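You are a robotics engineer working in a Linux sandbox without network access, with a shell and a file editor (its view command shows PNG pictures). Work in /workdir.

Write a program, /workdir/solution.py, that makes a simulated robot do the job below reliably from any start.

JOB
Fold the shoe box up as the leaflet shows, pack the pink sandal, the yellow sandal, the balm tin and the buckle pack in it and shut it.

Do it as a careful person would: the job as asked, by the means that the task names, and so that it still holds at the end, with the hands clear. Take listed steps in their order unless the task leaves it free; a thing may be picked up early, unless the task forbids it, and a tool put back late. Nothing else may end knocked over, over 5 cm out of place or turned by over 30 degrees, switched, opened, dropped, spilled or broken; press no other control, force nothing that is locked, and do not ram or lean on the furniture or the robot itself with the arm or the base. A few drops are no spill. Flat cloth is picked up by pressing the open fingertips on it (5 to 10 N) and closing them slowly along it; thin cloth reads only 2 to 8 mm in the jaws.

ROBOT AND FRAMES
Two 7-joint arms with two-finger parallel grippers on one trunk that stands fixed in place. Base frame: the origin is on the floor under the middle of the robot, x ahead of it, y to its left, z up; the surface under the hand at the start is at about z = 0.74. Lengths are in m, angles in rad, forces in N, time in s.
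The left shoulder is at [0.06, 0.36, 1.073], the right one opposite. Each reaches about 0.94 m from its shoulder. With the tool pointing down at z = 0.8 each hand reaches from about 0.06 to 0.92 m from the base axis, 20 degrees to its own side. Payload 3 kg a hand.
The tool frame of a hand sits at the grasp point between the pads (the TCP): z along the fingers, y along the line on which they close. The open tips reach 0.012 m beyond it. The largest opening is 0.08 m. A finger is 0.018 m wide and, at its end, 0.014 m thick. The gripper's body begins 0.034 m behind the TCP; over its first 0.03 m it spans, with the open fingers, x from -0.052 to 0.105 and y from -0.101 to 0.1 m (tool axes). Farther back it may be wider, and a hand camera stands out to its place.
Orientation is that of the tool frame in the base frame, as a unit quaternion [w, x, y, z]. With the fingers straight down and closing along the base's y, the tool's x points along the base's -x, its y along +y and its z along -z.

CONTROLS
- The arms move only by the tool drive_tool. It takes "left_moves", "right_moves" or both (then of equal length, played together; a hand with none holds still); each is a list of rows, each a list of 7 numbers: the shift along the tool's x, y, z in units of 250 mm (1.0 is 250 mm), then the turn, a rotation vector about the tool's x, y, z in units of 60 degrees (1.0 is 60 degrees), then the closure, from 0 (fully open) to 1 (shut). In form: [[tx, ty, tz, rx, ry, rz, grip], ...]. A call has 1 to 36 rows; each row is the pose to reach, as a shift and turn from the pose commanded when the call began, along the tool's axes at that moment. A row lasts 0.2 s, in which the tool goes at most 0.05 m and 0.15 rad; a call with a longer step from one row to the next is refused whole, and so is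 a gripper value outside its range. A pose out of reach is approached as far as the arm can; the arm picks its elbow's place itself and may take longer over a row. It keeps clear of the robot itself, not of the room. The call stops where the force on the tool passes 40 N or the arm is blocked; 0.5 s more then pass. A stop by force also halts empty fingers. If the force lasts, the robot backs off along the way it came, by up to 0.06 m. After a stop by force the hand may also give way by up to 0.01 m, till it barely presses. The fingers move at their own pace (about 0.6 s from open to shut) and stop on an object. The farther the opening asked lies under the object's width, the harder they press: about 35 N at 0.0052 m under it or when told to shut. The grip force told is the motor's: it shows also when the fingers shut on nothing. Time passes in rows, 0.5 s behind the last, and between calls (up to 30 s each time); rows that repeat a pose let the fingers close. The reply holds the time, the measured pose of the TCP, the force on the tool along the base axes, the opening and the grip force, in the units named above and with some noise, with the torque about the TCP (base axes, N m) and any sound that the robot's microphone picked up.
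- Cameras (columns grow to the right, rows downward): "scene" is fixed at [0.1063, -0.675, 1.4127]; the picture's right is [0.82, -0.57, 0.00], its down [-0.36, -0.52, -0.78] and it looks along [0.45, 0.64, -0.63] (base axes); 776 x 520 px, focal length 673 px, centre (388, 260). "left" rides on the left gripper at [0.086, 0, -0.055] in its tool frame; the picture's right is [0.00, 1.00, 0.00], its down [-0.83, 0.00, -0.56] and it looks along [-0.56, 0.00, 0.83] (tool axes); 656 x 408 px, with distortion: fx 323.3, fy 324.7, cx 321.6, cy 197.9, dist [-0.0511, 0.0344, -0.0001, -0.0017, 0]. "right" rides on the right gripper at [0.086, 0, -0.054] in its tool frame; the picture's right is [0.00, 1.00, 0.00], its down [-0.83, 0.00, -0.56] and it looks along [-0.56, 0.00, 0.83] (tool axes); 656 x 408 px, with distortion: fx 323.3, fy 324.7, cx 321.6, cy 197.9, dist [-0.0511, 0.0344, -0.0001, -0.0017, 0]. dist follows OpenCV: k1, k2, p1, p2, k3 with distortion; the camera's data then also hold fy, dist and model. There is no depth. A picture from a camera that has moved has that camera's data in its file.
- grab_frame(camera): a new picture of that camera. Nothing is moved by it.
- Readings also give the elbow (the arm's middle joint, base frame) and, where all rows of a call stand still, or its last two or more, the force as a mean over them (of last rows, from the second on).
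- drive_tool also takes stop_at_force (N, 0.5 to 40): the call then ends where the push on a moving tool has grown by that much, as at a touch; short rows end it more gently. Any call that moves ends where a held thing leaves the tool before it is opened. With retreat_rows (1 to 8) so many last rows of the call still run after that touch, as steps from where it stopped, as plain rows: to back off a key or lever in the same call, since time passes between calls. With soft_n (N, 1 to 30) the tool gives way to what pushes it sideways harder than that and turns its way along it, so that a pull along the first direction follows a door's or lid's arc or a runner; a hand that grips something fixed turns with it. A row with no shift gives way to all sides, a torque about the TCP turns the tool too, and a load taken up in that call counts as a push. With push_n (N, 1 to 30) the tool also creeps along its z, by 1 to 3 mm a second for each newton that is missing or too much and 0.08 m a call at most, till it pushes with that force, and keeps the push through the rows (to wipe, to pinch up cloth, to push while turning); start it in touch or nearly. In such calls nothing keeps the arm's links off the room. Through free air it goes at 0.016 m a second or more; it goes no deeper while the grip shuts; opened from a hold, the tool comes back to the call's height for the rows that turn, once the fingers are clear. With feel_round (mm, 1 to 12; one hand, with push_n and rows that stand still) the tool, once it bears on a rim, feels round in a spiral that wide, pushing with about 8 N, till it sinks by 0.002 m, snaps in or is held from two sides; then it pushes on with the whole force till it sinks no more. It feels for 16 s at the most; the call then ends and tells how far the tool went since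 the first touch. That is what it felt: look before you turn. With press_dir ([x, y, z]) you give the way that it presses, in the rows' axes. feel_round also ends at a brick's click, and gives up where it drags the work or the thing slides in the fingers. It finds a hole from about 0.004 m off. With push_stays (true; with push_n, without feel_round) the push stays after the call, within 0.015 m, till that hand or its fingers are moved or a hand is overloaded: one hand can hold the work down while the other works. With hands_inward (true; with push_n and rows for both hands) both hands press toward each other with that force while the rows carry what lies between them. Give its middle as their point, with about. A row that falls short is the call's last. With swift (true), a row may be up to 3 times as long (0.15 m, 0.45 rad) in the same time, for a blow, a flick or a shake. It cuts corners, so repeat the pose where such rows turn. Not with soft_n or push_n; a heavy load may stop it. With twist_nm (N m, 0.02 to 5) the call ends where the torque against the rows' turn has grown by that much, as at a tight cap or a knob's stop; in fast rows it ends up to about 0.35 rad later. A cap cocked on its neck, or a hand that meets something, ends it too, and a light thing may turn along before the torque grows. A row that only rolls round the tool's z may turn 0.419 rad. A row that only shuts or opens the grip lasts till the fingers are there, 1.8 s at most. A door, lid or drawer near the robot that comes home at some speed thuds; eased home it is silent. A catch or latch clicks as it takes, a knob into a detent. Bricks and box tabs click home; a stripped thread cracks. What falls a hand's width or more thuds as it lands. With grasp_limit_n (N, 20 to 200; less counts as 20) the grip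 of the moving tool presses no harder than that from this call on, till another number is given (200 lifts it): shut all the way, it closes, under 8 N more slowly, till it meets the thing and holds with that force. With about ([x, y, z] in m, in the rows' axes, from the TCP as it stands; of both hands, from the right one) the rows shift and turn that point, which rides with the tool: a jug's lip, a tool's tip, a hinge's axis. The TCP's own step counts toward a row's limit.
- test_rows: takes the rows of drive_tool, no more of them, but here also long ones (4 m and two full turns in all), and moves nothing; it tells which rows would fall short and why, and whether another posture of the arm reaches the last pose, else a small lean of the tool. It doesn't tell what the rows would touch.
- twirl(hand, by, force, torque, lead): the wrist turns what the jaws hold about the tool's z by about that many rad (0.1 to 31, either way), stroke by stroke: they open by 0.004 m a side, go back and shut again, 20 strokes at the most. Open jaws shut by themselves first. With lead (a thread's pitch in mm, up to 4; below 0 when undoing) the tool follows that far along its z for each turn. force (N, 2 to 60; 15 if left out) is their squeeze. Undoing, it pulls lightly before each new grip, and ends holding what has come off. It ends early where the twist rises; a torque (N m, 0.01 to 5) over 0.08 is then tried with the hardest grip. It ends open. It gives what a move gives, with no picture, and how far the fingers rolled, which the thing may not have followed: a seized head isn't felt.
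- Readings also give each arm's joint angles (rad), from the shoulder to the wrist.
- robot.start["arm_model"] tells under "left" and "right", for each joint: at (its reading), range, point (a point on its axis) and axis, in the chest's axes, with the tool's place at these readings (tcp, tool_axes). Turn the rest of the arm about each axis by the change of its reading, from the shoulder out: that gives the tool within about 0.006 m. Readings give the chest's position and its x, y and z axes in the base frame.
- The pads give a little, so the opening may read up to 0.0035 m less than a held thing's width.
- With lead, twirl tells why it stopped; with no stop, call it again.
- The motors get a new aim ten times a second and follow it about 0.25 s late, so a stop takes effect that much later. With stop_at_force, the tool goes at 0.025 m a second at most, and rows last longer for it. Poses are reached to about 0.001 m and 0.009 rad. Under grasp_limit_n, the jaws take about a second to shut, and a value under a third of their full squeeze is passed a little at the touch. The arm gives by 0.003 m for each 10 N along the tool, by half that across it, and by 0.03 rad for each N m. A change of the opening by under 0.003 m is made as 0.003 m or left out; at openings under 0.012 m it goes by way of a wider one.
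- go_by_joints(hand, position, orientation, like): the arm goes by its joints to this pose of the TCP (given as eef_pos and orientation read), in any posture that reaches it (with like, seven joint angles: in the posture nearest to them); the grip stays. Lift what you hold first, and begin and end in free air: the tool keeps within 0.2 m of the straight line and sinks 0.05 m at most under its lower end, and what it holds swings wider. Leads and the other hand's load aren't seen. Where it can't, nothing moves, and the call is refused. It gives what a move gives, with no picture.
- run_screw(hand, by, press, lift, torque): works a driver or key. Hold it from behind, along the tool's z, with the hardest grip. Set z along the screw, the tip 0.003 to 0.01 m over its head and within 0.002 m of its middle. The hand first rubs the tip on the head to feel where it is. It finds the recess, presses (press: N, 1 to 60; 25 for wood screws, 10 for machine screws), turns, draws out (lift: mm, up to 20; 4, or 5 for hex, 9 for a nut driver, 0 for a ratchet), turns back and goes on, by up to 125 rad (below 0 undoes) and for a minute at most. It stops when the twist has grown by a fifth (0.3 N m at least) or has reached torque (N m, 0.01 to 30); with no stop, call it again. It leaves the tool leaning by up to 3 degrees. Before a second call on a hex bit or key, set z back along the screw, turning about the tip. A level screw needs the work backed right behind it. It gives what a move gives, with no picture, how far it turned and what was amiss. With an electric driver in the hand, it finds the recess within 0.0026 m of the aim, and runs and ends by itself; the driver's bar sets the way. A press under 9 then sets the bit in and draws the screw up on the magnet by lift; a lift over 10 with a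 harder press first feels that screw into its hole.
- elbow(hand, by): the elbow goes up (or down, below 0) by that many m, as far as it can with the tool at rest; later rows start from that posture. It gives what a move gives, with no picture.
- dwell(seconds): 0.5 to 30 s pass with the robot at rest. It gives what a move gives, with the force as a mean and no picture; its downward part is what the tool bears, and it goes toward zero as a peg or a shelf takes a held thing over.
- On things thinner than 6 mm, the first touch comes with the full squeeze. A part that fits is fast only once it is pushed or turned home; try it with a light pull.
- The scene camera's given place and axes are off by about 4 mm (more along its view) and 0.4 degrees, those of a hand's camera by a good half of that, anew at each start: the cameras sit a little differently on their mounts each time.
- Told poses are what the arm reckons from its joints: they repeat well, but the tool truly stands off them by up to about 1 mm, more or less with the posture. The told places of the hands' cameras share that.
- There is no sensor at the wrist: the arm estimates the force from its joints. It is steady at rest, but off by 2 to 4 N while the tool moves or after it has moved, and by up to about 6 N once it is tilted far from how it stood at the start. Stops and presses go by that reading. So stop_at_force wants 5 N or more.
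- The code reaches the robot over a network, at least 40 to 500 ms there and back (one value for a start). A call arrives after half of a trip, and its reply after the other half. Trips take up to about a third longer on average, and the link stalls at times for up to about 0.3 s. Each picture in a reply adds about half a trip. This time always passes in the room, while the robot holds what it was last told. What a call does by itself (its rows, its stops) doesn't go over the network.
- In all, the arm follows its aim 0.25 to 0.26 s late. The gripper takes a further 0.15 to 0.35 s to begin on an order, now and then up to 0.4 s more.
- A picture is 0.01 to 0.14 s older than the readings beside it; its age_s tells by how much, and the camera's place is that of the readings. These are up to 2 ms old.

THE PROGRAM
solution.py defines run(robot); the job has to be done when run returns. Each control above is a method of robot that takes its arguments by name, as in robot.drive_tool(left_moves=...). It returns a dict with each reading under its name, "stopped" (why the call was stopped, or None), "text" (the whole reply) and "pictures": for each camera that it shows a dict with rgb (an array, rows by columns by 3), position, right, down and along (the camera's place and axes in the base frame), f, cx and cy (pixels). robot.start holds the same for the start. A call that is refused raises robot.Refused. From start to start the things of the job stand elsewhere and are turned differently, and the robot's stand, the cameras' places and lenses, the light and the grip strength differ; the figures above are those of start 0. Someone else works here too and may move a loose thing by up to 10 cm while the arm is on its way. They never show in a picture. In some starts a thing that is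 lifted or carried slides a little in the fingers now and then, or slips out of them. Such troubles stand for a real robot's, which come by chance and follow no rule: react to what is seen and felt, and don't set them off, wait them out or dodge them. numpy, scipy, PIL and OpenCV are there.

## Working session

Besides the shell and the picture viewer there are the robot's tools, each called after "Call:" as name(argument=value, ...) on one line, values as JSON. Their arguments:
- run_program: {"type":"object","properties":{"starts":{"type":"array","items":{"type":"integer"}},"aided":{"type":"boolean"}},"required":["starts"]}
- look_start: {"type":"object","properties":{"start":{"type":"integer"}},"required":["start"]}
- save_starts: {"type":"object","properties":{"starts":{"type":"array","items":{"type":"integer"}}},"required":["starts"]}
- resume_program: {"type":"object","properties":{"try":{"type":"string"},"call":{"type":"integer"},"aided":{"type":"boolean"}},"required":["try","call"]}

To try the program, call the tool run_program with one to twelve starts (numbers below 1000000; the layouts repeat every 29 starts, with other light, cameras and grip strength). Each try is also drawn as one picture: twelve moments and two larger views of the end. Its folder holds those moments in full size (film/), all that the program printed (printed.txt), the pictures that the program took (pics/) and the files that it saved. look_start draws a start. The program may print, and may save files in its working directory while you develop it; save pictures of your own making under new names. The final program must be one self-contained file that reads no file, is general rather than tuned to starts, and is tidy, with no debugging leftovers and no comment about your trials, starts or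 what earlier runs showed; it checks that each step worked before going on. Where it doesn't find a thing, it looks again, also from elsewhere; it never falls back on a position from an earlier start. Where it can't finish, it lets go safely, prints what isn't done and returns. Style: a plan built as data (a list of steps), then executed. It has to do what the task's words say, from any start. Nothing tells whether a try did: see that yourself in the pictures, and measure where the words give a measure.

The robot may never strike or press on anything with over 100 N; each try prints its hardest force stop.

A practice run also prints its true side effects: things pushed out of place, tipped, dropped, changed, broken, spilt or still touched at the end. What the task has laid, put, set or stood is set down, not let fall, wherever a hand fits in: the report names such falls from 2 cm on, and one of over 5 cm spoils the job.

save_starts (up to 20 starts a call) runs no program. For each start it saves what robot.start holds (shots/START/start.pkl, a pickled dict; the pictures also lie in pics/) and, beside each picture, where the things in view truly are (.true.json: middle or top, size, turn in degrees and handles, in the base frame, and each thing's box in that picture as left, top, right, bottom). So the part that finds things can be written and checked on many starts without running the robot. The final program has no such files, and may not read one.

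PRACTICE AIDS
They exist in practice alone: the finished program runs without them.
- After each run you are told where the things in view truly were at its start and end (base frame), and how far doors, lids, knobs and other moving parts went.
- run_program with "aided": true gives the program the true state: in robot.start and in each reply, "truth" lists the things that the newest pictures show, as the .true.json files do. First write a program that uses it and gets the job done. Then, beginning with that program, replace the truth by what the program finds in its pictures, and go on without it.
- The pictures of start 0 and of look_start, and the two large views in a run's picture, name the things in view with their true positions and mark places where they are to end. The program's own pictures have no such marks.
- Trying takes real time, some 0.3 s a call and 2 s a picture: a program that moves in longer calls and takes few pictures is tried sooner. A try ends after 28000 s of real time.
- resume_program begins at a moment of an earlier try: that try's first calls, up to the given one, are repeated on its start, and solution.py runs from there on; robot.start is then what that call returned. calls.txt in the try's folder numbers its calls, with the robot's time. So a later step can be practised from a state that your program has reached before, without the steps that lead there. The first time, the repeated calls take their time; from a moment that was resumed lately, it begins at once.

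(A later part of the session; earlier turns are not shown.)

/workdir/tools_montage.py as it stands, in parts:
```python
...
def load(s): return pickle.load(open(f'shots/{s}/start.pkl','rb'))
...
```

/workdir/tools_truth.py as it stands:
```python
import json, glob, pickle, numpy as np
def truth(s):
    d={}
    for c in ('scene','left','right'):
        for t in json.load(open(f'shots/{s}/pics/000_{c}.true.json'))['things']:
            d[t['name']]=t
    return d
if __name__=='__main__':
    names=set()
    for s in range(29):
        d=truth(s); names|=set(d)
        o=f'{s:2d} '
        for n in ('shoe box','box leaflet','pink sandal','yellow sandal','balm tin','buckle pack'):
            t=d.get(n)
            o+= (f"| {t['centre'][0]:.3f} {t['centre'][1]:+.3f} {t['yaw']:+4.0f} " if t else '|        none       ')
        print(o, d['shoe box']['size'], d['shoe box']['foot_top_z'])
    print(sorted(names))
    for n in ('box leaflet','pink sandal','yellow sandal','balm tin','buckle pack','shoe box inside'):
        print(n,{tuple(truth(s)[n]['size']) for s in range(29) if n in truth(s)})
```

Call:
run_program(starts=[0])

```text
start 0: the program ran to its end; ended at 41 s after 34 calls; force stops 0; side effects: none; picture: runs/004_start0/film.png
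truly, at the start (base frame, m): shoe box middle [0.447, 0.064, 0.741], turned 169.0 degrees; pink sandal middle [0.397, 0.386, 0.76], turned -42.0 degrees; shoe box inside top [0.446, 0.062, 0.743], turned 169.0 degrees; yellow sandal middle [0.722, -0.261, 0.76], turned -149.0 degrees; balm tin middle [0.563, 0.371, 0.75], turned 171.0 degrees; buckle pack middle [0.401, -0.319, 0.751], turned -111.0 degrees; shoe box left lid wing middle [0.523, -0.166, 0.741], turned to 0.0 degrees (shut 90.0, open 0.0); shoe box left back ear middle [0.554, -0.065, 0.741], turned to 0.0 degrees (shut 90.0, open 0.0); box leaflet middle [0.723, 0.062, 0.873], turned -89.0 degrees; shoe box inner wall middle [0.479, 0.222, 0.741], turned to -0.0 degrees (shut 90.0, open 0.0); shoe box wall top middle [0.473, 0.196, 0.741], turned to -0.0 degrees (shut 90.0, open 0.0); shoe box front wall middle [0.468, 0.168, 0.741], turned to -0.0 degrees (shut 90.0, open 0.0); shoe box left side middle [0.575, 0.038, 0.741], turned to 0.0 degrees (shut 90.0, open 0.0); shoe box left front ear middle [0.596, 0.143, 0.741], turned to -0.0 degrees (shut 90.0, open 0.0); shoe box right front ear middle [0.34, 0.196, 0.741], turned to -0.0 degrees (shut 90.0, open 0.0); shoe box lid middle [0.406, -0.139, 0.741], turned to 0.0 degrees (shut 90.0, open 0.0)
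truly, at the end (base frame, m): shoe box middle [0.447, 0.064, 0.741], turned 169.0 degrees; pink sandal middle [0.397, 0.386, 0.76], turned -42.0 degrees; shoe box inside top [0.446, 0.062, 0.743], turned 169.0 degrees; yellow sandal middle [0.722, -0.261, 0.76], turned -149.0 degrees; balm tin middle [0.563, 0.371, 0.75], turned 171.0 degrees; buckle pack middle [0.401, -0.319, 0.751], turned -111.0 degrees; shoe box back wall middle [0.426, -0.04, 0.741], turned to -0.0 degrees (shut 90.0, open 0.0); shoe box lid middle [0.406, -0.139, 0.741], turned to 0.0 degrees (shut 90.0, open 0.0); shoe box right back ear middle [0.297, -0.013, 0.741], turned to 0.0 degrees (shut 90.0, open 0.0); shoe box right lid wing middle [0.286, -0.118, 0.741], turned to 0.0 degrees (shut 90.0, open 0.0); shoe box left back ear middle [0.554, -0.065, 0.741], turned to 0.0 degrees (shut 90.0, open 0.0); shoe box right side middle [0.318, 0.09, 0.741], turned to 0.0 degrees (shut 90.0, open 0.0); shoe box left lid wing middle [0.523, -0.166, 0.741], turned to 0.0 degrees (shut 90.0, open 0.0); shoe box lid flap middle [0.386, -0.234, 0.741], turned to 0.0 degrees (shut 90.0, open 0.0); shoe box left side middle [0.575, 0.038, 0.741], turned to 0.0 degrees (shut 90.0, open 0.0); shoe box front wall middle [0.468, 0.168, 0.741], turned to -0.0 degrees (shut 90.0, open 0.0)
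truly, parts that move: shoe box left lid wing turns from 90 (shut) to 0 (open) degrees: 0 at the start, 0 to 0 on the way, 0 at the end; shoe box left back ear turns from 90 (shut) to 0 (open) degrees: 0 at the start, 0 to 0 on the way, 0 at the end; shoe box inner wall turns from 90 (shut) to 0 (open) degrees: -0 at the start, -0 to -0 on the way, -0 at the end; shoe box wall top turns from 90 (shut) to 0 (open) degrees: -0 at the start, -0 to -0 on the way, -0 at the end; shoe box front wall turns from 90 (shut) to 0 (open) degrees: -0 at the start, -0 to -0 on the way, -0 at the end; shoe box left side turns from 90 (shut) to 0 (open) degrees: 0 at the start, 0 to 0 on the way, 0 at the end; shoe box left front ear turns from 90 (shut) to 0 (open) degrees: -0 at the start, -0 to -0 on the way, -0 at the end; shoe box right front ear turns from 90 (shut) to 0 (open) degrees: -0 at the start, -0 to -0 on the way, -0 at the end
right [ 0.45 -0.35  1.05] [0.45, -0.3501, 1.0491] None []
clock: 2.1
left_eef_pos: [0.4929, 0.2746, 1.0408]
left_orientation: [-0.001, 0.001, 1.0, 0.0]
left_force: [-0.9, 1.1, 0.3]
left_moment: [-0.15, -0.08, 0.09]
left_finger_gap: 0.0799
left_gripper_force: 0.1
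left_joint angles: [0.079, -0.286, 0.113, 2.461, 0.04, 0.965, 0.164]
left_elbow: [0.0489, 0.3521, 1.3992]
right_eef_pos: [0.45, -0.3501, 1.0491]
right_orientation: [0.002, 0.0, 1.0, 0.001]
right_force: [0.4, 2.0, 0.4]
right_moment: [-0.17, 0.24, 0.17]
right_finger_gap: 0.0799
right_gripper_force: 0.2
right_joint angles: [0.087, -0.463, -0.061, 2.601, -0.03, 1.0, 0.049]
right_elbow: [-0.0069, -0.3711, 1.3931]
right joints allow a turn about the tool's z of: [2.967, -4.538]
chest position: [0.0003, 0.0005, 1.0731]
chest axes: [[1.0, -0.0001, -0.0003], [0.0001, 1.0, -0.0002], [0.0003, 0.0002, 1.0]]
left [0.532 0.06  0.984] [0.5319, 0.0604, 0.9834] None []
left [0.687 0.17  1.014] [0.6874, 0.1707, 1.0138] None []
left [0.687 0.06  1.014] [0.6869, 0.0603, 1.0138] None []
left [ 0.687 -0.05   1.014] [0.6872, -0.049, 1.0128] None []
left [ 0.652 -0.05   0.934] [0.6516, -0.0493, 0.9334] None []
left [0.652 0.06  0.934] [0.6514, 0.0601, 0.9334] None []
left [0.652 0.17  0.934] [0.6512, 0.1704, 0.9339] None []
taken dict_keys(['stopped', 'text', 'taken', 'pictures'])
left [0.45 0.2  0.95] [0.4503, 0.1996, 0.9503] None []
left [ 0.526 -0.002  1.066] [0.5267, -0.0024, 1.0663] None []
left [0.633 0.13  0.846] [0.6333, 0.1301, 0.8458] None []
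left [0.447 0.166 0.846] [0.4473, 0.1655, 0.8465] None []
right [ 0.45 -0.55  1.1 ] [0.4504, -0.5506, 1.0994] None []
left [ 0.413 -0.011  0.846] [0.4134, -0.0102, 0.8466] None []
right [ 0.45 -0.55  1.1 ] [0.4503, -0.5501, 1.0996] None []
left [ 0.599 -0.047  0.846] [0.5997, -0.0467, 0.8463] None []
right [ 0.45 -0.55  1.1 ] [0.4503, -0.5503, 1.0996] None []
left [ 0.569 -0.204  0.846] [0.5913, -0.0822, 0.8465] None []
right [ 0.45 -0.55  1.1 ] [0.4506, -0.5504, 1.0995] None []
left [ 0.382 -0.168  0.846] [0.406, -0.0461, 0.8459] None []
```

```bash
cd /workdir; ls -R runs/004_start0 | head -80; cat runs/004_start0/calls.txt | cut -c1-200 | tail -12; python3 - <<'E'
import pickle, cv2, numpy as np
s=pickle.load(open('runs/004_start0/shots.pkl','rb'))
ims=[cv2.rotate(p['rgb'][:,:,::-1],cv2.ROTATE_180) for p in s]
cv2.imwrite('tmp/a.png',np.vstack([np.hstack(ims[1:4]),np.hstack(ims[4:7][::-1]),np.hstack([ims[0],ims[7],ims[8]])]))
E
```

```text
runs/004_start0:
calls.txt
film
film.png
pics
printed.txt
shots.pkl
solution.py

runs/004_start0/film:
00_0s.png
01_6s.png
02_6s.png
03_11s.png
04_17s.png
05_22s.png
06_22s.png
07_29s.png
08_35s.png
09_40s.png
10_40s.png
11_41s.png

runs/004_start0/pics:
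000_left.json
000_left.png
000_right.json
000_right.png
000_scene.json
000_scene.png
003_left.json
003_left.png
006_left.json
006_left.png
008_left.json
008_left.png
010_left.json
010_left.png
012_left.json
012_left.png
015_left.json
015_left.png
017_left.json
017_left.png
021_left.json
021_left.png
023_left.json
023_left.png
026_left.json
026_left.png
030_left.json
030_left.png
033_left.json
033_left.png
037_left.json
037_left.png
041_left.json
041_left.png
23 26.8 s drive_tool
24 29.3 s drive_tool
25 29.5 s grab_frame
26 30.6 s drive_tool
27 33.1 s drive_tool
28 33.3 s grab_frame
29 34.5 s drive_tool
30 35.8 s drive_tool
31 36.1 s grab_frame
32 37.1 s drive_tool
33 40.2 s drive_tool
34 40.4 s grab_frame
```

View /workdir/tmp/a.png

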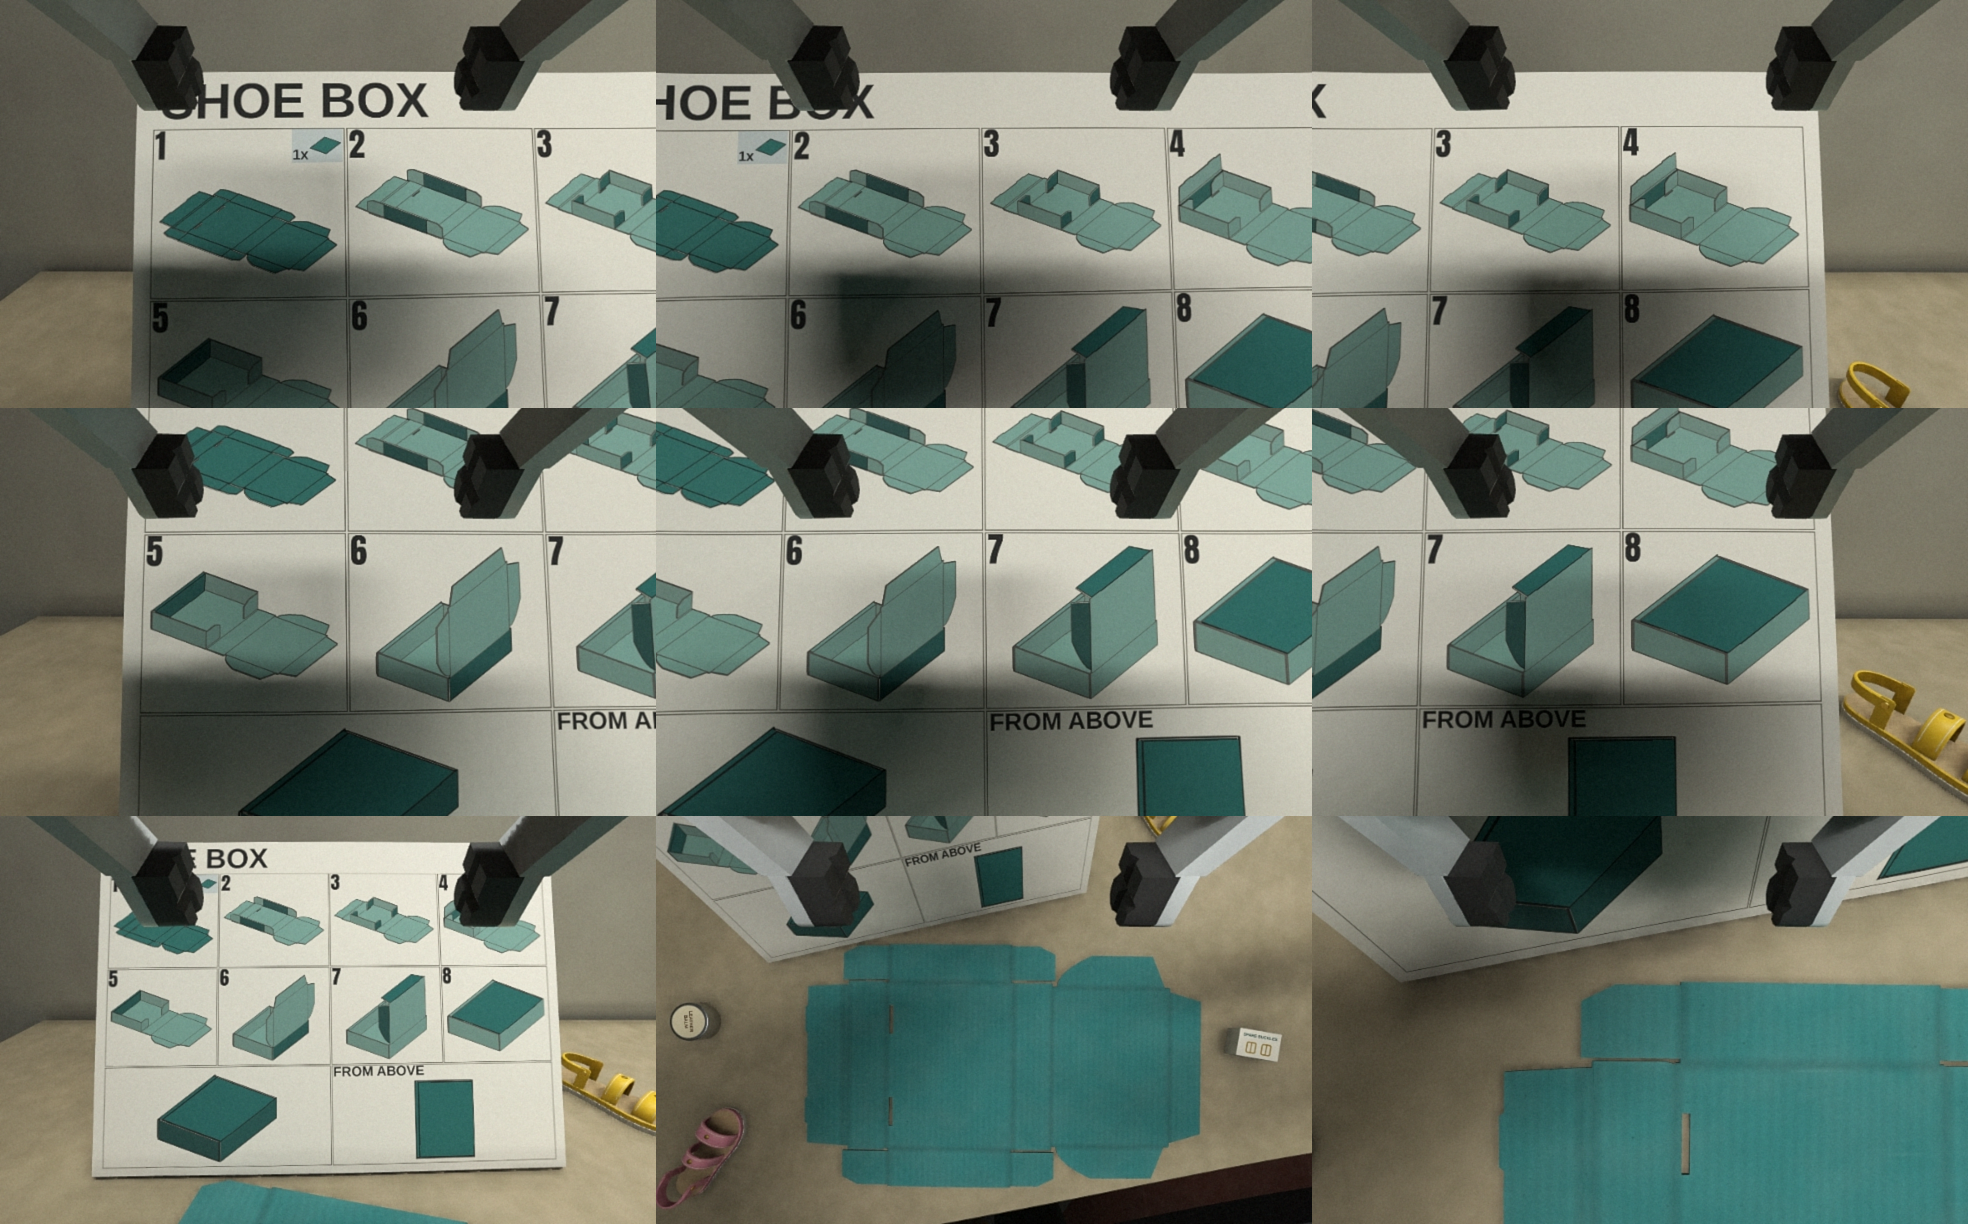

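```bash
cd /workdir; cat > tmp/rect.py <<'E'
import pickle, cv2, numpy as np
s=pickle.load(open('runs/004_start0/shots.pkl','rb'))
def project(p,P):
    d=P-p['position']; z=d@p['along']; x=d@p['right']/z; y=d@p['down']/z
    if 'dist' in p:
        k1,k2,p1,p2,k3=p['dist']; r=x*x+y*y; f=1+k1*r+k2*r*r+k3*r**3
        x,y=x*f+2*p1*x*y+p2*(r+2*x*x), y*f+p1*(r+2*y*y)+2*p2*x*y
    return p['f']*x+p['cx'], p.get('fy',p['f'])*y+p['cy']
a=np.radians(-11.3); B=np.array([[np.cos(a),-np.sin(a),0],[np.sin(a),np.cos(a),0],[0,0,1]])
sc=3400
U,V=np.meshgrid(np.arange(0.18,-0.18,-1/sc),np.arange(0.21,-0.35,-1/sc),indexing='ij')
P=np.stack([U,V,0*U],-1)@B.T+np.array([0.447,0.064,0.742])
best=np.full(U.shape,9.); out=np.zeros(U.shape+(3,),np.uint8)
for i,p in enumerate(s[7:]):
    u,v=project(p,P); ok=(u>0)&(u<655)&(v>0)&(v<290)
    d=np.linalg.norm(P-p['position'],axis=-1); ok&=d<best
    im=cv2.remap(p['rgb'],u.astype('f4'),v.astype('f4'),cv2.INTER_CUBIC)
    out[ok]=im[ok]; best[ok]=d[ok]
out=out[:,:,::-1].copy()
for v in range(-340,210,20):
    x=int((0.21-v/1000)*sc); cv2.line(out,(x,0),(x,12),(0,255,255)); cv2.putText(out,str(v),(x-15,28),0,0.45,(0,255,255))
for u in range(-160,180,20):
    y=int((0.18-u/1000)*sc); cv2.line(out,(0,y),(12,y),(0,255,255)); cv2.putText(out,str(u),(14,y+5),0,0.45,(0,255,255))
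cv2.imwrite('tmp/a.png',out)
ims=[cv2.rotate(p['rgb'][:,:,::-1],cv2.ROTATE_180) for p in s]
def z(im): 
    im=cv2.resize(im,None,fx=2.6,fy=2.6,interpolation=cv2.INTER_CUBIC); return (255*(im/255.)**0.6).astype('u1')
cv2.imwrite('tmp/b.png',np.vstack([z(ims[2][130:295,130:656]),z(np.hstack([ims[6][130:300,140:546],ims[5][130:300,360:480]])),z(ims[4][130:300,0:526])]))
E
python3 tmp/rect.py
```

```text
(no output)
```

View /workdir/tmp/a.png

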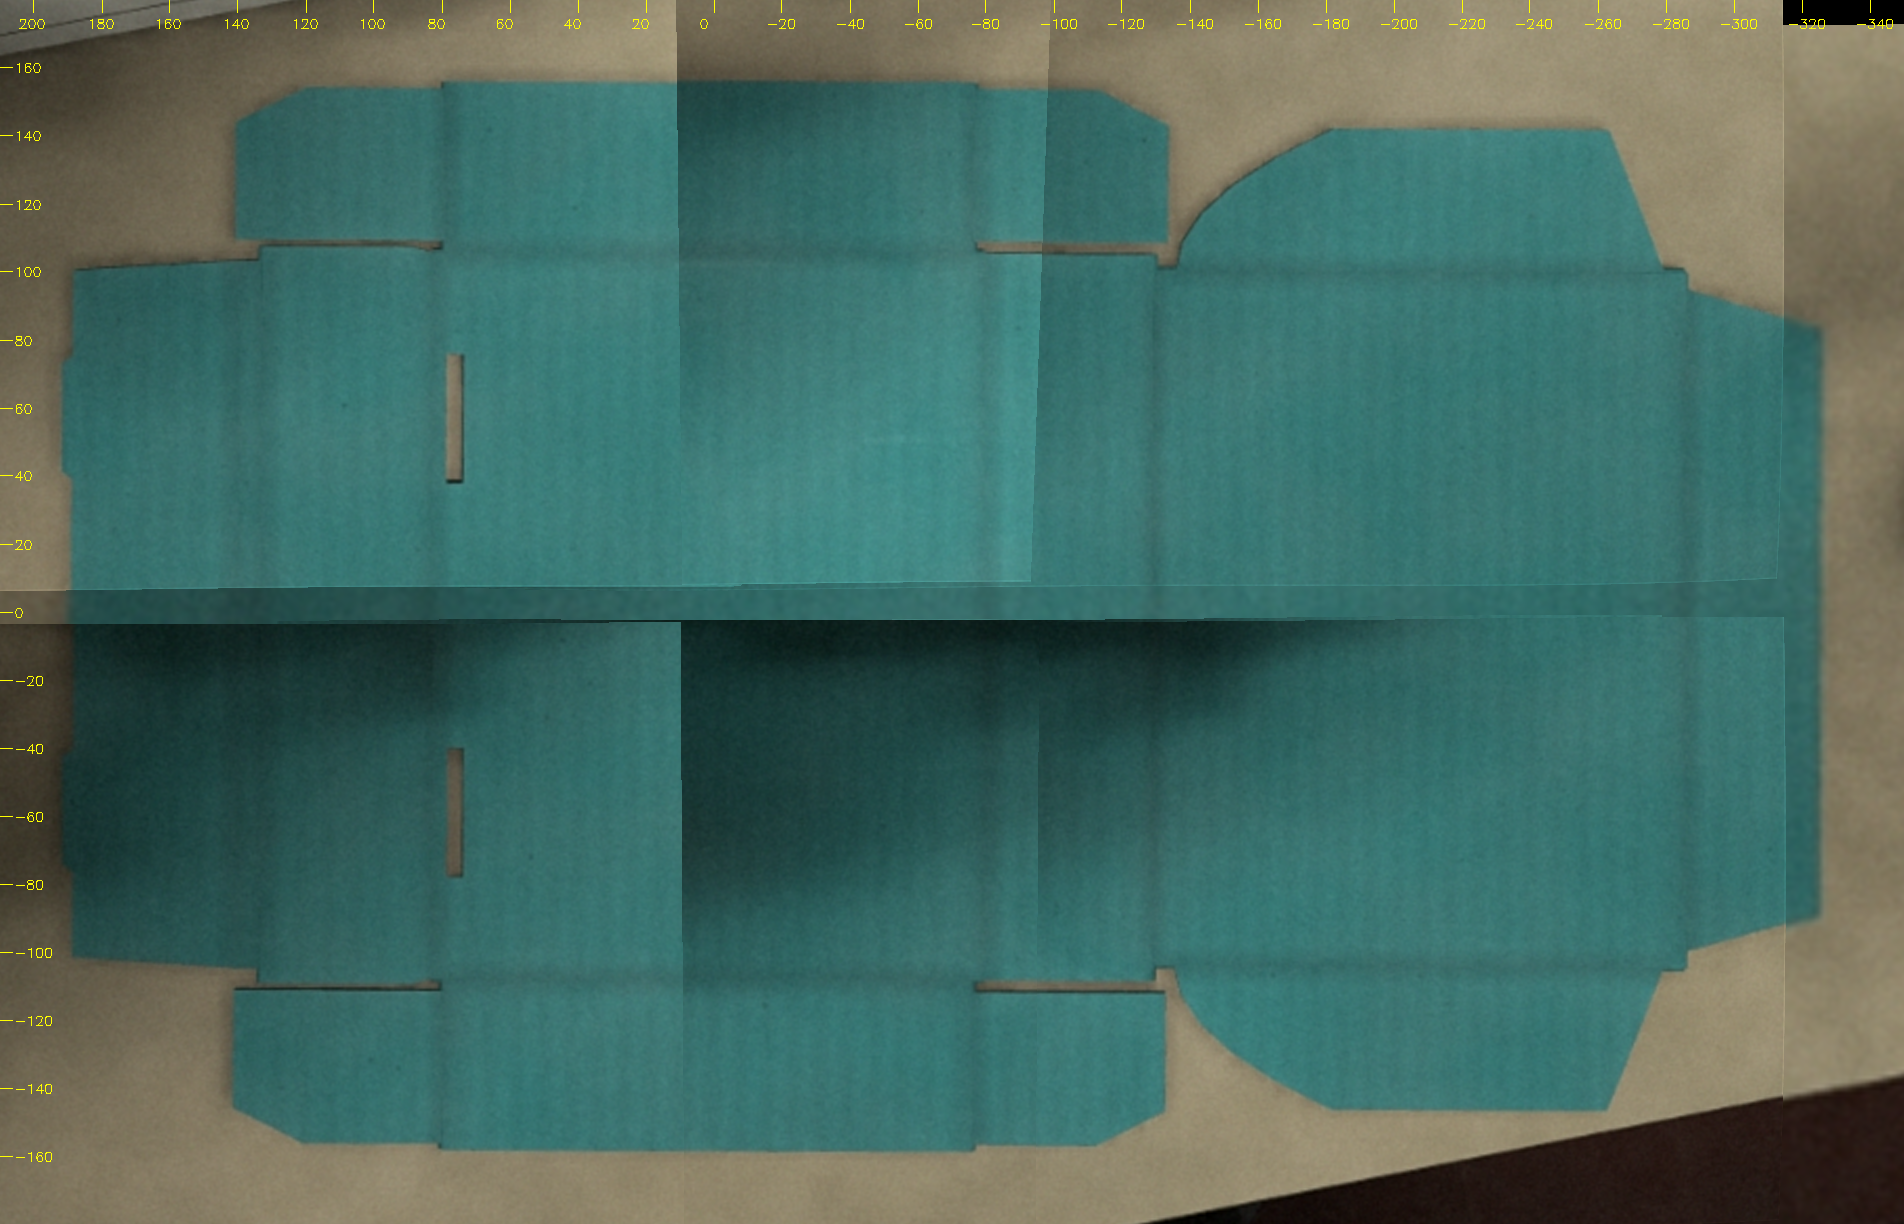

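View /workdir/tmp/b.png

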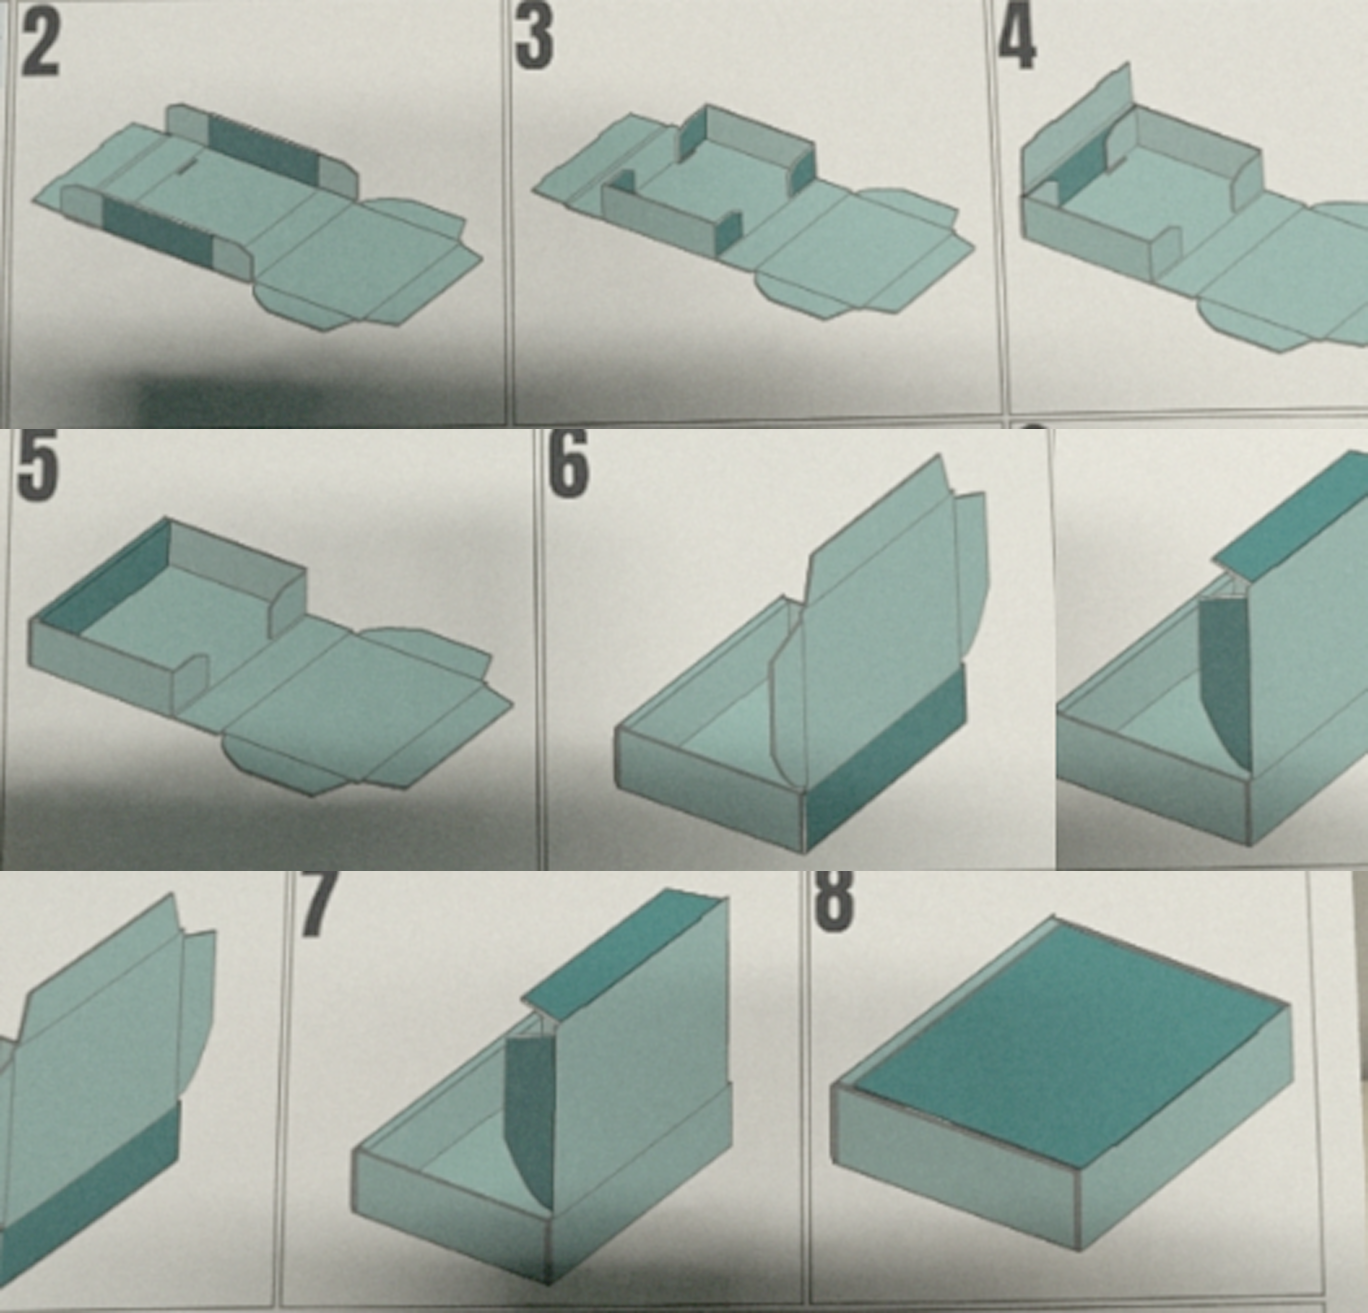

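```bash
cd /workdir; pip list 2>/dev/null; mkdir -p dev
cat > dev/lib.py <<'E'
import numpy as np, cv2, pickle
from scipy.spatial.transform import Rotation as Rot

DOWN = np.diag([-1.0, 1.0, -1.0])
def rz(a): return Rot.from_euler('z', a, degrees=True).as_matrix()
def ry(a): return Rot.from_euler('y', a, degrees=True).as_matrix()
def rx(a): return Rot.from_euler('x', a, degrees=True).as_matrix()
def q2m(q): return Rot.from_quat([q[1], q[2], q[3], q[0]]).as_matrix()
def A(*a): return np.array(a, float)
TABLE = 740.0
LH = rz(-90) @ DOWN   # camera on +v, tool y = +u
RH = rz(90) @ DOWN    # camera on -v, tool y = -u

class Bot:
    """poses in mm in the box frame"""
    def __init__(s, robot):
        s.r = robot; s.last = robot.start
        s.O = A(0, 0, TABLE); s.B = np.eye(3)
        s.cmd = {h: s.wpose(h) for h in ('left', 'right')}
        s.g = {h: s.last[h + '_finger_gap'] * 1000 for h in s.cmd}
        s.g = {h: 80 if g > 79 else 0 if g < 1 else g for h, g in s.g.items()}
        s.n = 0; s.T = {}; s.shots = []
    def frame(s, x, y, yaw): s.O = A(x, y, TABLE); s.B = rz(yaw)
    def wpose(s, h): return np.array(s.last[h + '_eef_pos']) * 1000, q2m(s.last[h + '_orientation'])
    def pose(s, h):
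        p, R = s.wpose(h); return s.B.T @ (p - s.O), s.B.T @ R
    def aim(s, h):
        p, R = s.cmd[h]; return s.B.T @ (p - s.O), s.B.T @ R
    def force(s, h): return s.B.T @ np.array(s.last[h + '_force'])
    def go(s, left=None, right=None, step=40, turn=0.13, tag='', quiet=False, **kw):
        paths = {h: (p if isinstance(p, list) else [p]) for h, p in (('left', left), ('right', right)) if p is not None}
        N = max(len(p) for p in paths.values())
        cur = {h: s.cmd[h] + (s.g[h],) for h in paths}; seq = {h: [] for h in paths}
        for i in range(N):
            nxt = {}
            for h, p in paths.items():
                w = p[min(i, len(p) - 1)]
                nxt[h] = (s.O + s.B @ np.array(w[0], float), s.B @ w[1], w[2] if len(w) > 2 else cur[h][2])
            n = max(int(max(np.linalg.norm(nxt[h][0] - cur[h][0]) / step, Rot.from_matrix(cur[h][1].T @ nxt[h][1]).magnitude() / turn) - 1e-6) + 1 for h in paths)
            for h in paths:
                a, b = cur[h], nxt[h]; w = Rot.from_matrix(a[1].T @ b[1]).as_rotvec()
                for k in range(1, n + 1):
                    t = k / n
                    seq[h].append((a[0] + t * (b[0] - a[0]), a[1] @ Rot.from_rotvec(w * t).as_matrix(), a[2] + t * (b[2] - a[2])))
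            cur = nxt
        M = len(next(iter(seq.values())))
        for i in range(0, M, 36):
            args = {}
            for h in paths:
                p0, R0 = s.cmd[h]
                args[h + '_moves'] = [[float(x) for x in list(R0.T @ (p - p0) / 250) + list(Rot.from_matrix(R0.T @ R).as_rotvec() / (np.pi / 3)) + [np.clip(1 - g / 80, 0, 1)]] for p, R, g in seq[h][i:i + 36]]
            s.last = s.r.drive_tool(**args, **kw); s.n += 1
            for h in paths:
                e = seq[h][i:i + 36][-1]; s.cmd[h] = e[:2]; s.g[h] = e[2]
                err = np.linalg.norm(s.wpose(h)[0] - e[0])
                if s.last['stopped'] or err > 12 or 'push_n' in kw or 'soft_n' in kw: s.cmd[h] = s.wpose(h)
            extra = {k: v for k, v in s.last.items() if not k.startswith(('left', 'right', 'chest')) and k not in ('text', 'clock', 'pictures', 'truth') and v}
            if extra: print('   !', extra)
            if s.last['stopped']: break
        if not quiet:
            print(f'{s.n}', tag, ' | '.join(f"{h[0]} {np.round(s.pose(h)[0], 1)} e{np.round(s.pose(h)[0] - s.B.T @ (seq[h][-1][0] - s.O), 1)} F{np.round(s.force(h), 1)} g{s.last[h + '_finger_gap'] * 1000:.1f}" for h in paths))
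        return s.last
    def snap(s, cam, show=True):
        r = s.r.grab_frame(camera=cam); s.n += 1
        s.shots.append(r['pictures'][cam])
        if 'truth' in r:
            T = r['truth']; T = T['things'] if isinstance(T, dict) else T
            o = []
            for t in T:
                s.T[t['name']] = t
                if t['name'] == 'shoe box':
                    c = s.B.T @ (np.array(t['centre']) * 1000 - s.O)
                    o.append(f"box {np.round(c)} yaw {t['yaw']} tilt {t['tilt']}")
                elif 'now' in t and abs(t['now']) > 0.4:
                    o.append(''.join(w[0] for w in t['name'].split()[2:]) + f"={t['now']:.0f}")
            if show: print(f'{s.n}   [{cam}]', ' '.join(o))
        return r['pictures'][cam]
    def save(s): pickle.dump(s.shots, open('shots.pkl', 'wb'))
E
cat > dev/mk.sh <<'E'
#!/bin/sh
cat /workdir/dev/lib.py "$1" > /workdir/solution.py
E
chmod +x dev/mk.sh
cat > dev/e1.py <<'E'
def run(robot):
    b = Bot(robot); b.frame(450, 0, 0)
    # right camera looks horizontally-ish at the left hand
    Rr = rx(56) @ RH
    cam = A(0, -130, 250)
    b.go(left=(A(0, 130, 210), LH, 80), right=(cam - Rr @ A(86, 0, -55), Rr))
    b.snap('right')
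    b.go(left=(A(0, 40, 210), LH, 40)); b.go(left=(A(0, 0, 215), LH, 40)); b.snap('right')
    b.go(left=(A(0, 130, 210), LH, 80))
    b.go(left=(A(0, 130, 210), DOWN, 80)); b.snap('right')
    b.go(left=(A(0, 60, 210), DOWN, 80)); b.snap('right')
    b.save()
E
dev/mk.sh dev/e1.py
```

```text
(no output)
```

```bash
cd /workdir; cat > dev/e1.py <<'E'
def run(robot):
    b = Bot(robot); b.frame(450, 0, 0)
    Rr = rx(56) @ RH
    cam = A(0, -130, 200)
    b.go(left=(A(0, 200, 210), LH, 80), right=(cam - Rr @ A(86, 0, -55), Rr))
    b.go(left=(A(0, 30, 200), LH, 40)); b.snap('right')
    b.go(left=(A(0, 170, 110), LH, 80));b.snap('right')
    b.go(left=(A(0, 170, 110), DOWN, 80)); b.snap('right')
    b.go(left=(A(0, 100, 200), DOWN, 80)); b.snap('right')
    b.save()
E
dev/mk.sh dev/e1.py
```

```text
(no output)
```

Call:
run_program(starts=[6])

```text
start 6: the program ran to its end; ended at 12 s after 9 calls; force stops 0; side effects: none; picture: runs/005_start6/film.png
truly, at the start (base frame, m): shoe box middle [0.52, 0.083, 0.741], turned 179.0 degrees; pink sandal middle [0.551, 0.42, 0.76], turned 135.0 degrees; shoe box inside top [0.52, 0.081, 0.743], turned 179.0 degrees; yellow sandal middle [0.431, -0.363, 0.76], turned -143.0 degrees; balm tin middle [0.694, 0.428, 0.75], turned -2.0 degrees; buckle pack middle [0.591, -0.322, 0.751], turned -34.0 degrees; shoe box inner wall middle [0.523, 0.245, 0.741], turned to -0.0 degrees (shut 90.0, open 0.0); shoe box wall top middle [0.522, 0.217, 0.741], turned to -0.0 degrees (shut 90.0, open 0.0); shoe box lid flap middle [0.514, -0.221, 0.741], turned to 0.0 degrees (shut 90.0, open 0.0); shoe box front wall middle [0.522, 0.189, 0.741], turned to -0.0 degrees (shut 90.0, open 0.0); shoe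 box left lid wing middle [0.637, -0.13, 0.741], turned to 0.0 degrees (shut 90.0, open 0.0); shoe box lid middle [0.516, -0.124, 0.741], turned to 0.0 degrees (shut 90.0, open 0.0); shoe box left front ear middle [0.653, 0.188, 0.741], turned to -0.0 degrees (shut 90.0, open 0.0); shoe box right front ear middle [0.391, 0.193, 0.741], turned to -0.0 degrees (shut 90.0, open 0.0); shoe box left back ear middle [0.649, -0.025, 0.741], turned to 0.0 degrees (shut 90.0, open 0.0); shoe box back wall middle [0.518, -0.023, 0.741], turned to -0.0 degrees (shut 90.0, open 0.0)
truly, at the end (base frame, m): shoe box middle [0.52, 0.083, 0.741], turned 179.0 degrees; pink sandal middle [0.551, 0.42, 0.76], turned 135.0 degrees; shoe box inside top [0.52, 0.081, 0.743], turned 179.0 degrees; yellow sandal middle [0.431, -0.363, 0.76], turned -143.0 degrees; balm tin middle [0.694, 0.428, 0.75], turned -2.0 degrees; buckle pack middle [0.591, -0.322, 0.751], turned -34.0 degrees; shoe box right side middle [0.389, 0.085, 0.741], turned to 0.0 degrees (shut 90.0, open 0.0); shoe box right front ear middle [0.391, 0.193, 0.741], turned to -0.0 degrees (shut 90.0, open 0.0); shoe box front wall middle [0.522, 0.189, 0.741], turned to -0.0 degrees (shut 90.0, open 0.0); shoe box right back ear middle [0.387, -0.02, 0.741], turned to 0.0 degrees (shut 90.0, open 0.0); shoe box wall top middle [0.522, 0.217, 0.741], turned to -0.0 degrees (shut 90.0, open 0.0); shoe box back wall middle [0.518, -0.023, 0.741], turned to -0.0 degrees (shut 90.0, open 0.0); shoe box inner wall middle [0.523, 0.245, 0.741], turned to -0.0 degrees (shut 90.0, open 0.0); shoe box right lid wing middle [0.395, -0.125, 0.741], turned to 0.0 degrees (shut 90.0, open 0.0); shoe box lid middle [0.516, -0.124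, 0.741], turned to 0.0 degrees (shut 90.0, open 0.0); shoe box left side middle [0.651, 0.081, 0.741], turned to 0.0 degrees (shut 90.0, open 0.0)
truly, parts that move: shoe box inner wall turns from 90 (shut) to 0 (open) degrees: -0 at the start, -0 to -0 on the way, -0 at the end; shoe box wall top turns from 90 (shut) to 0 (open) degrees: -0 at the start, -0 to -0 on the way, -0 at the end; shoe box lid flap turns from 90 (shut) to 0 (open) degrees: 0 at the start, 0 to 0 on the way, 0 at the end; shoe box front wall turns from 90 (shut) to 0 (open) degrees: -0 at the start, -0 to -0 on the way, -0 at the end; shoe box left lid wing turns from 90 (shut) to 0 (open) degrees: 0 at the start, 0 to 0 on the way, 0 at the end; shoe box lid turns from 90 (shut) to 0 (open) degrees: 0 at the start, 0 to 0 on the way, 0 at the end; shoe box left front ear turns from 90 (shut) to 0 (open) degrees: -0 at the start, -0 to -0 on the way, -0 at the end; shoe box right front ear turns from 90 (shut) to 0 (open) degrees: -0 at the start, -0 to -0 on the way, -0 at the end
1  l [  0.  200.3 210.1] e[0.  0.3 0.1] F[-0.1 -1.1  0.1] g80.0 | r [  0.3 -36.  241.1] e[0.3 0.3 0.6] F[ 1.   0.9 -0.6] g80.0
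2  l [  0.   29.8 200.1] e[ 0.  -0.2  0.1] F[-0.4 -0.5  0.3] g40.0
4  l [  0.  170.3 110.2] e[0.  0.3 0.2] F[ 0.2 -1.1  0.8] g80.0
6  l [  0.  170.5 110.4] e[0.  0.5 0.4] F[ 0.4 -1.2 -0.7] g80.0
8  l [ -0.4  99.9 200.6] e[-0.4 -0.1  0.6] F[-0.4 -0.5  0.4] g80.0
```

```bash
cd /workdir; cat > dev/vis.py <<'E'
import pickle, cv2, numpy as np, glob, sys
def project(p,P):
    d=P-p['position']; z=d@p['along']; x=d@p['right']/z; y=d@p['down']/z
    if 'dist' in p:
        k1,k2,p1,p2,k3=p['dist']; r=x*x+y*y; f=1+k1*r+k2*r*r+k3*r**3
        x,y=x*f+2*p1*x*y+p2*(r+2*x*x), y*f+p1*(r+2*y*y)+2*p2*x*y
    return p['f']*x+p['cx'], p.get('fy',p['f'])*y+p['cy']
def last(k=1): return sorted(glob.glob('/workdir/runs/*'),key=lambda d:int(d.split('/')[-1].split('_')[0]))[-k]
def bright(im,g=0.65): return (255*(im/255.)**g).astype('u1')
def grid(ims,n):
    h=max(i.shape[0] for i in ims); w=max(i.shape[1] for i in ims)
    ims=[cv2.copyMakeBorder(i,0,h-i.shape[0],0,w-i.shape[1],0) for i in ims]
    while len(ims)%n: ims.append(ims[0]*0)
    return np.vstack([np.hstack(ims[i:i+n]) for i in range(0,len(ims),n)])
if __name__=='__main__':
    # vis.py [cols] [indices...]: the pictures the last run took
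    s=pickle.load(open(last()+'/shots.pkl','rb'))
    idx=[int(a) for a in sys.argv[2:]] or range(len(s))
    ims=[]
    for i in idx:
        p=s[i]; im=p['rgb'][:,:,::-1]
        if 'dist' in p: im=cv2.rotate(im,cv2.ROTATE_180)
        else: im=cv2.resize(im,(609,408),interpolation=cv2.INTER_AREA)
        im=bright(im,0.75); cv2.putText(im,str(i),(5,25),0,0.8,(0,255,255),2); ims.append(im)
    cv2.imwrite('/workdir/tmp/a.png',grid(ims,int(sys.argv[1]) if len(sys.argv)>1 else 2))
E
python3 - <<'E'
import sys; sys.path.insert(0,'/workdir/dev')
from vis import *
s=pickle.load(open(last()+'/shots.pkl','rb'))
def plane(p,c,w,z0,z1,sc):
    X,Z=np.meshgrid(np.arange(-w,w,1/sc),np.arange(z1,z0,-1/sc))
    P=(np.stack([X,0*X,Z],-1)+np.array(c))/1000
    u,v=project(p,P); im=bright(cv2.remap(p['rgb'],u.astype('f4'),v.astype('f4'),cv2.INTER_CUBIC)[:,:,::-1],0.5).copy()
    st=10 if sc>4 else 50
    for x in range(-w//st*st,w,st): cv2.putText(im,str(x),(int((x+w)*sc)-8,25),0,0.4,(0,255,255)); cv2.line(im,(int((x+w)*sc),0),(int((x+w)*sc),10),(0,255,255))
    for z in range(z0//st*st,z1,st): cv2.putText(im,str(z),(12,int((z1-z)*sc)+4),0,0.4,(0,255,255)); cv2.line(im,(0,int((z1-z)*sc)),(10,int((z1-z)*sc)),(0,255,255))
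    return im
cv2.imwrite('/workdir/tmp/a.png',grid([plane(s[0],(450,30-9,940),50,-20,60,7),plane(s[3],(450,100-45,940),50,-20,60,7),plane(s[1],(450,170,850),175,-20,260,2),plane(s[2],(450,170,850),175,-20,260,2)],2))
E
```

```text
(no output)
```

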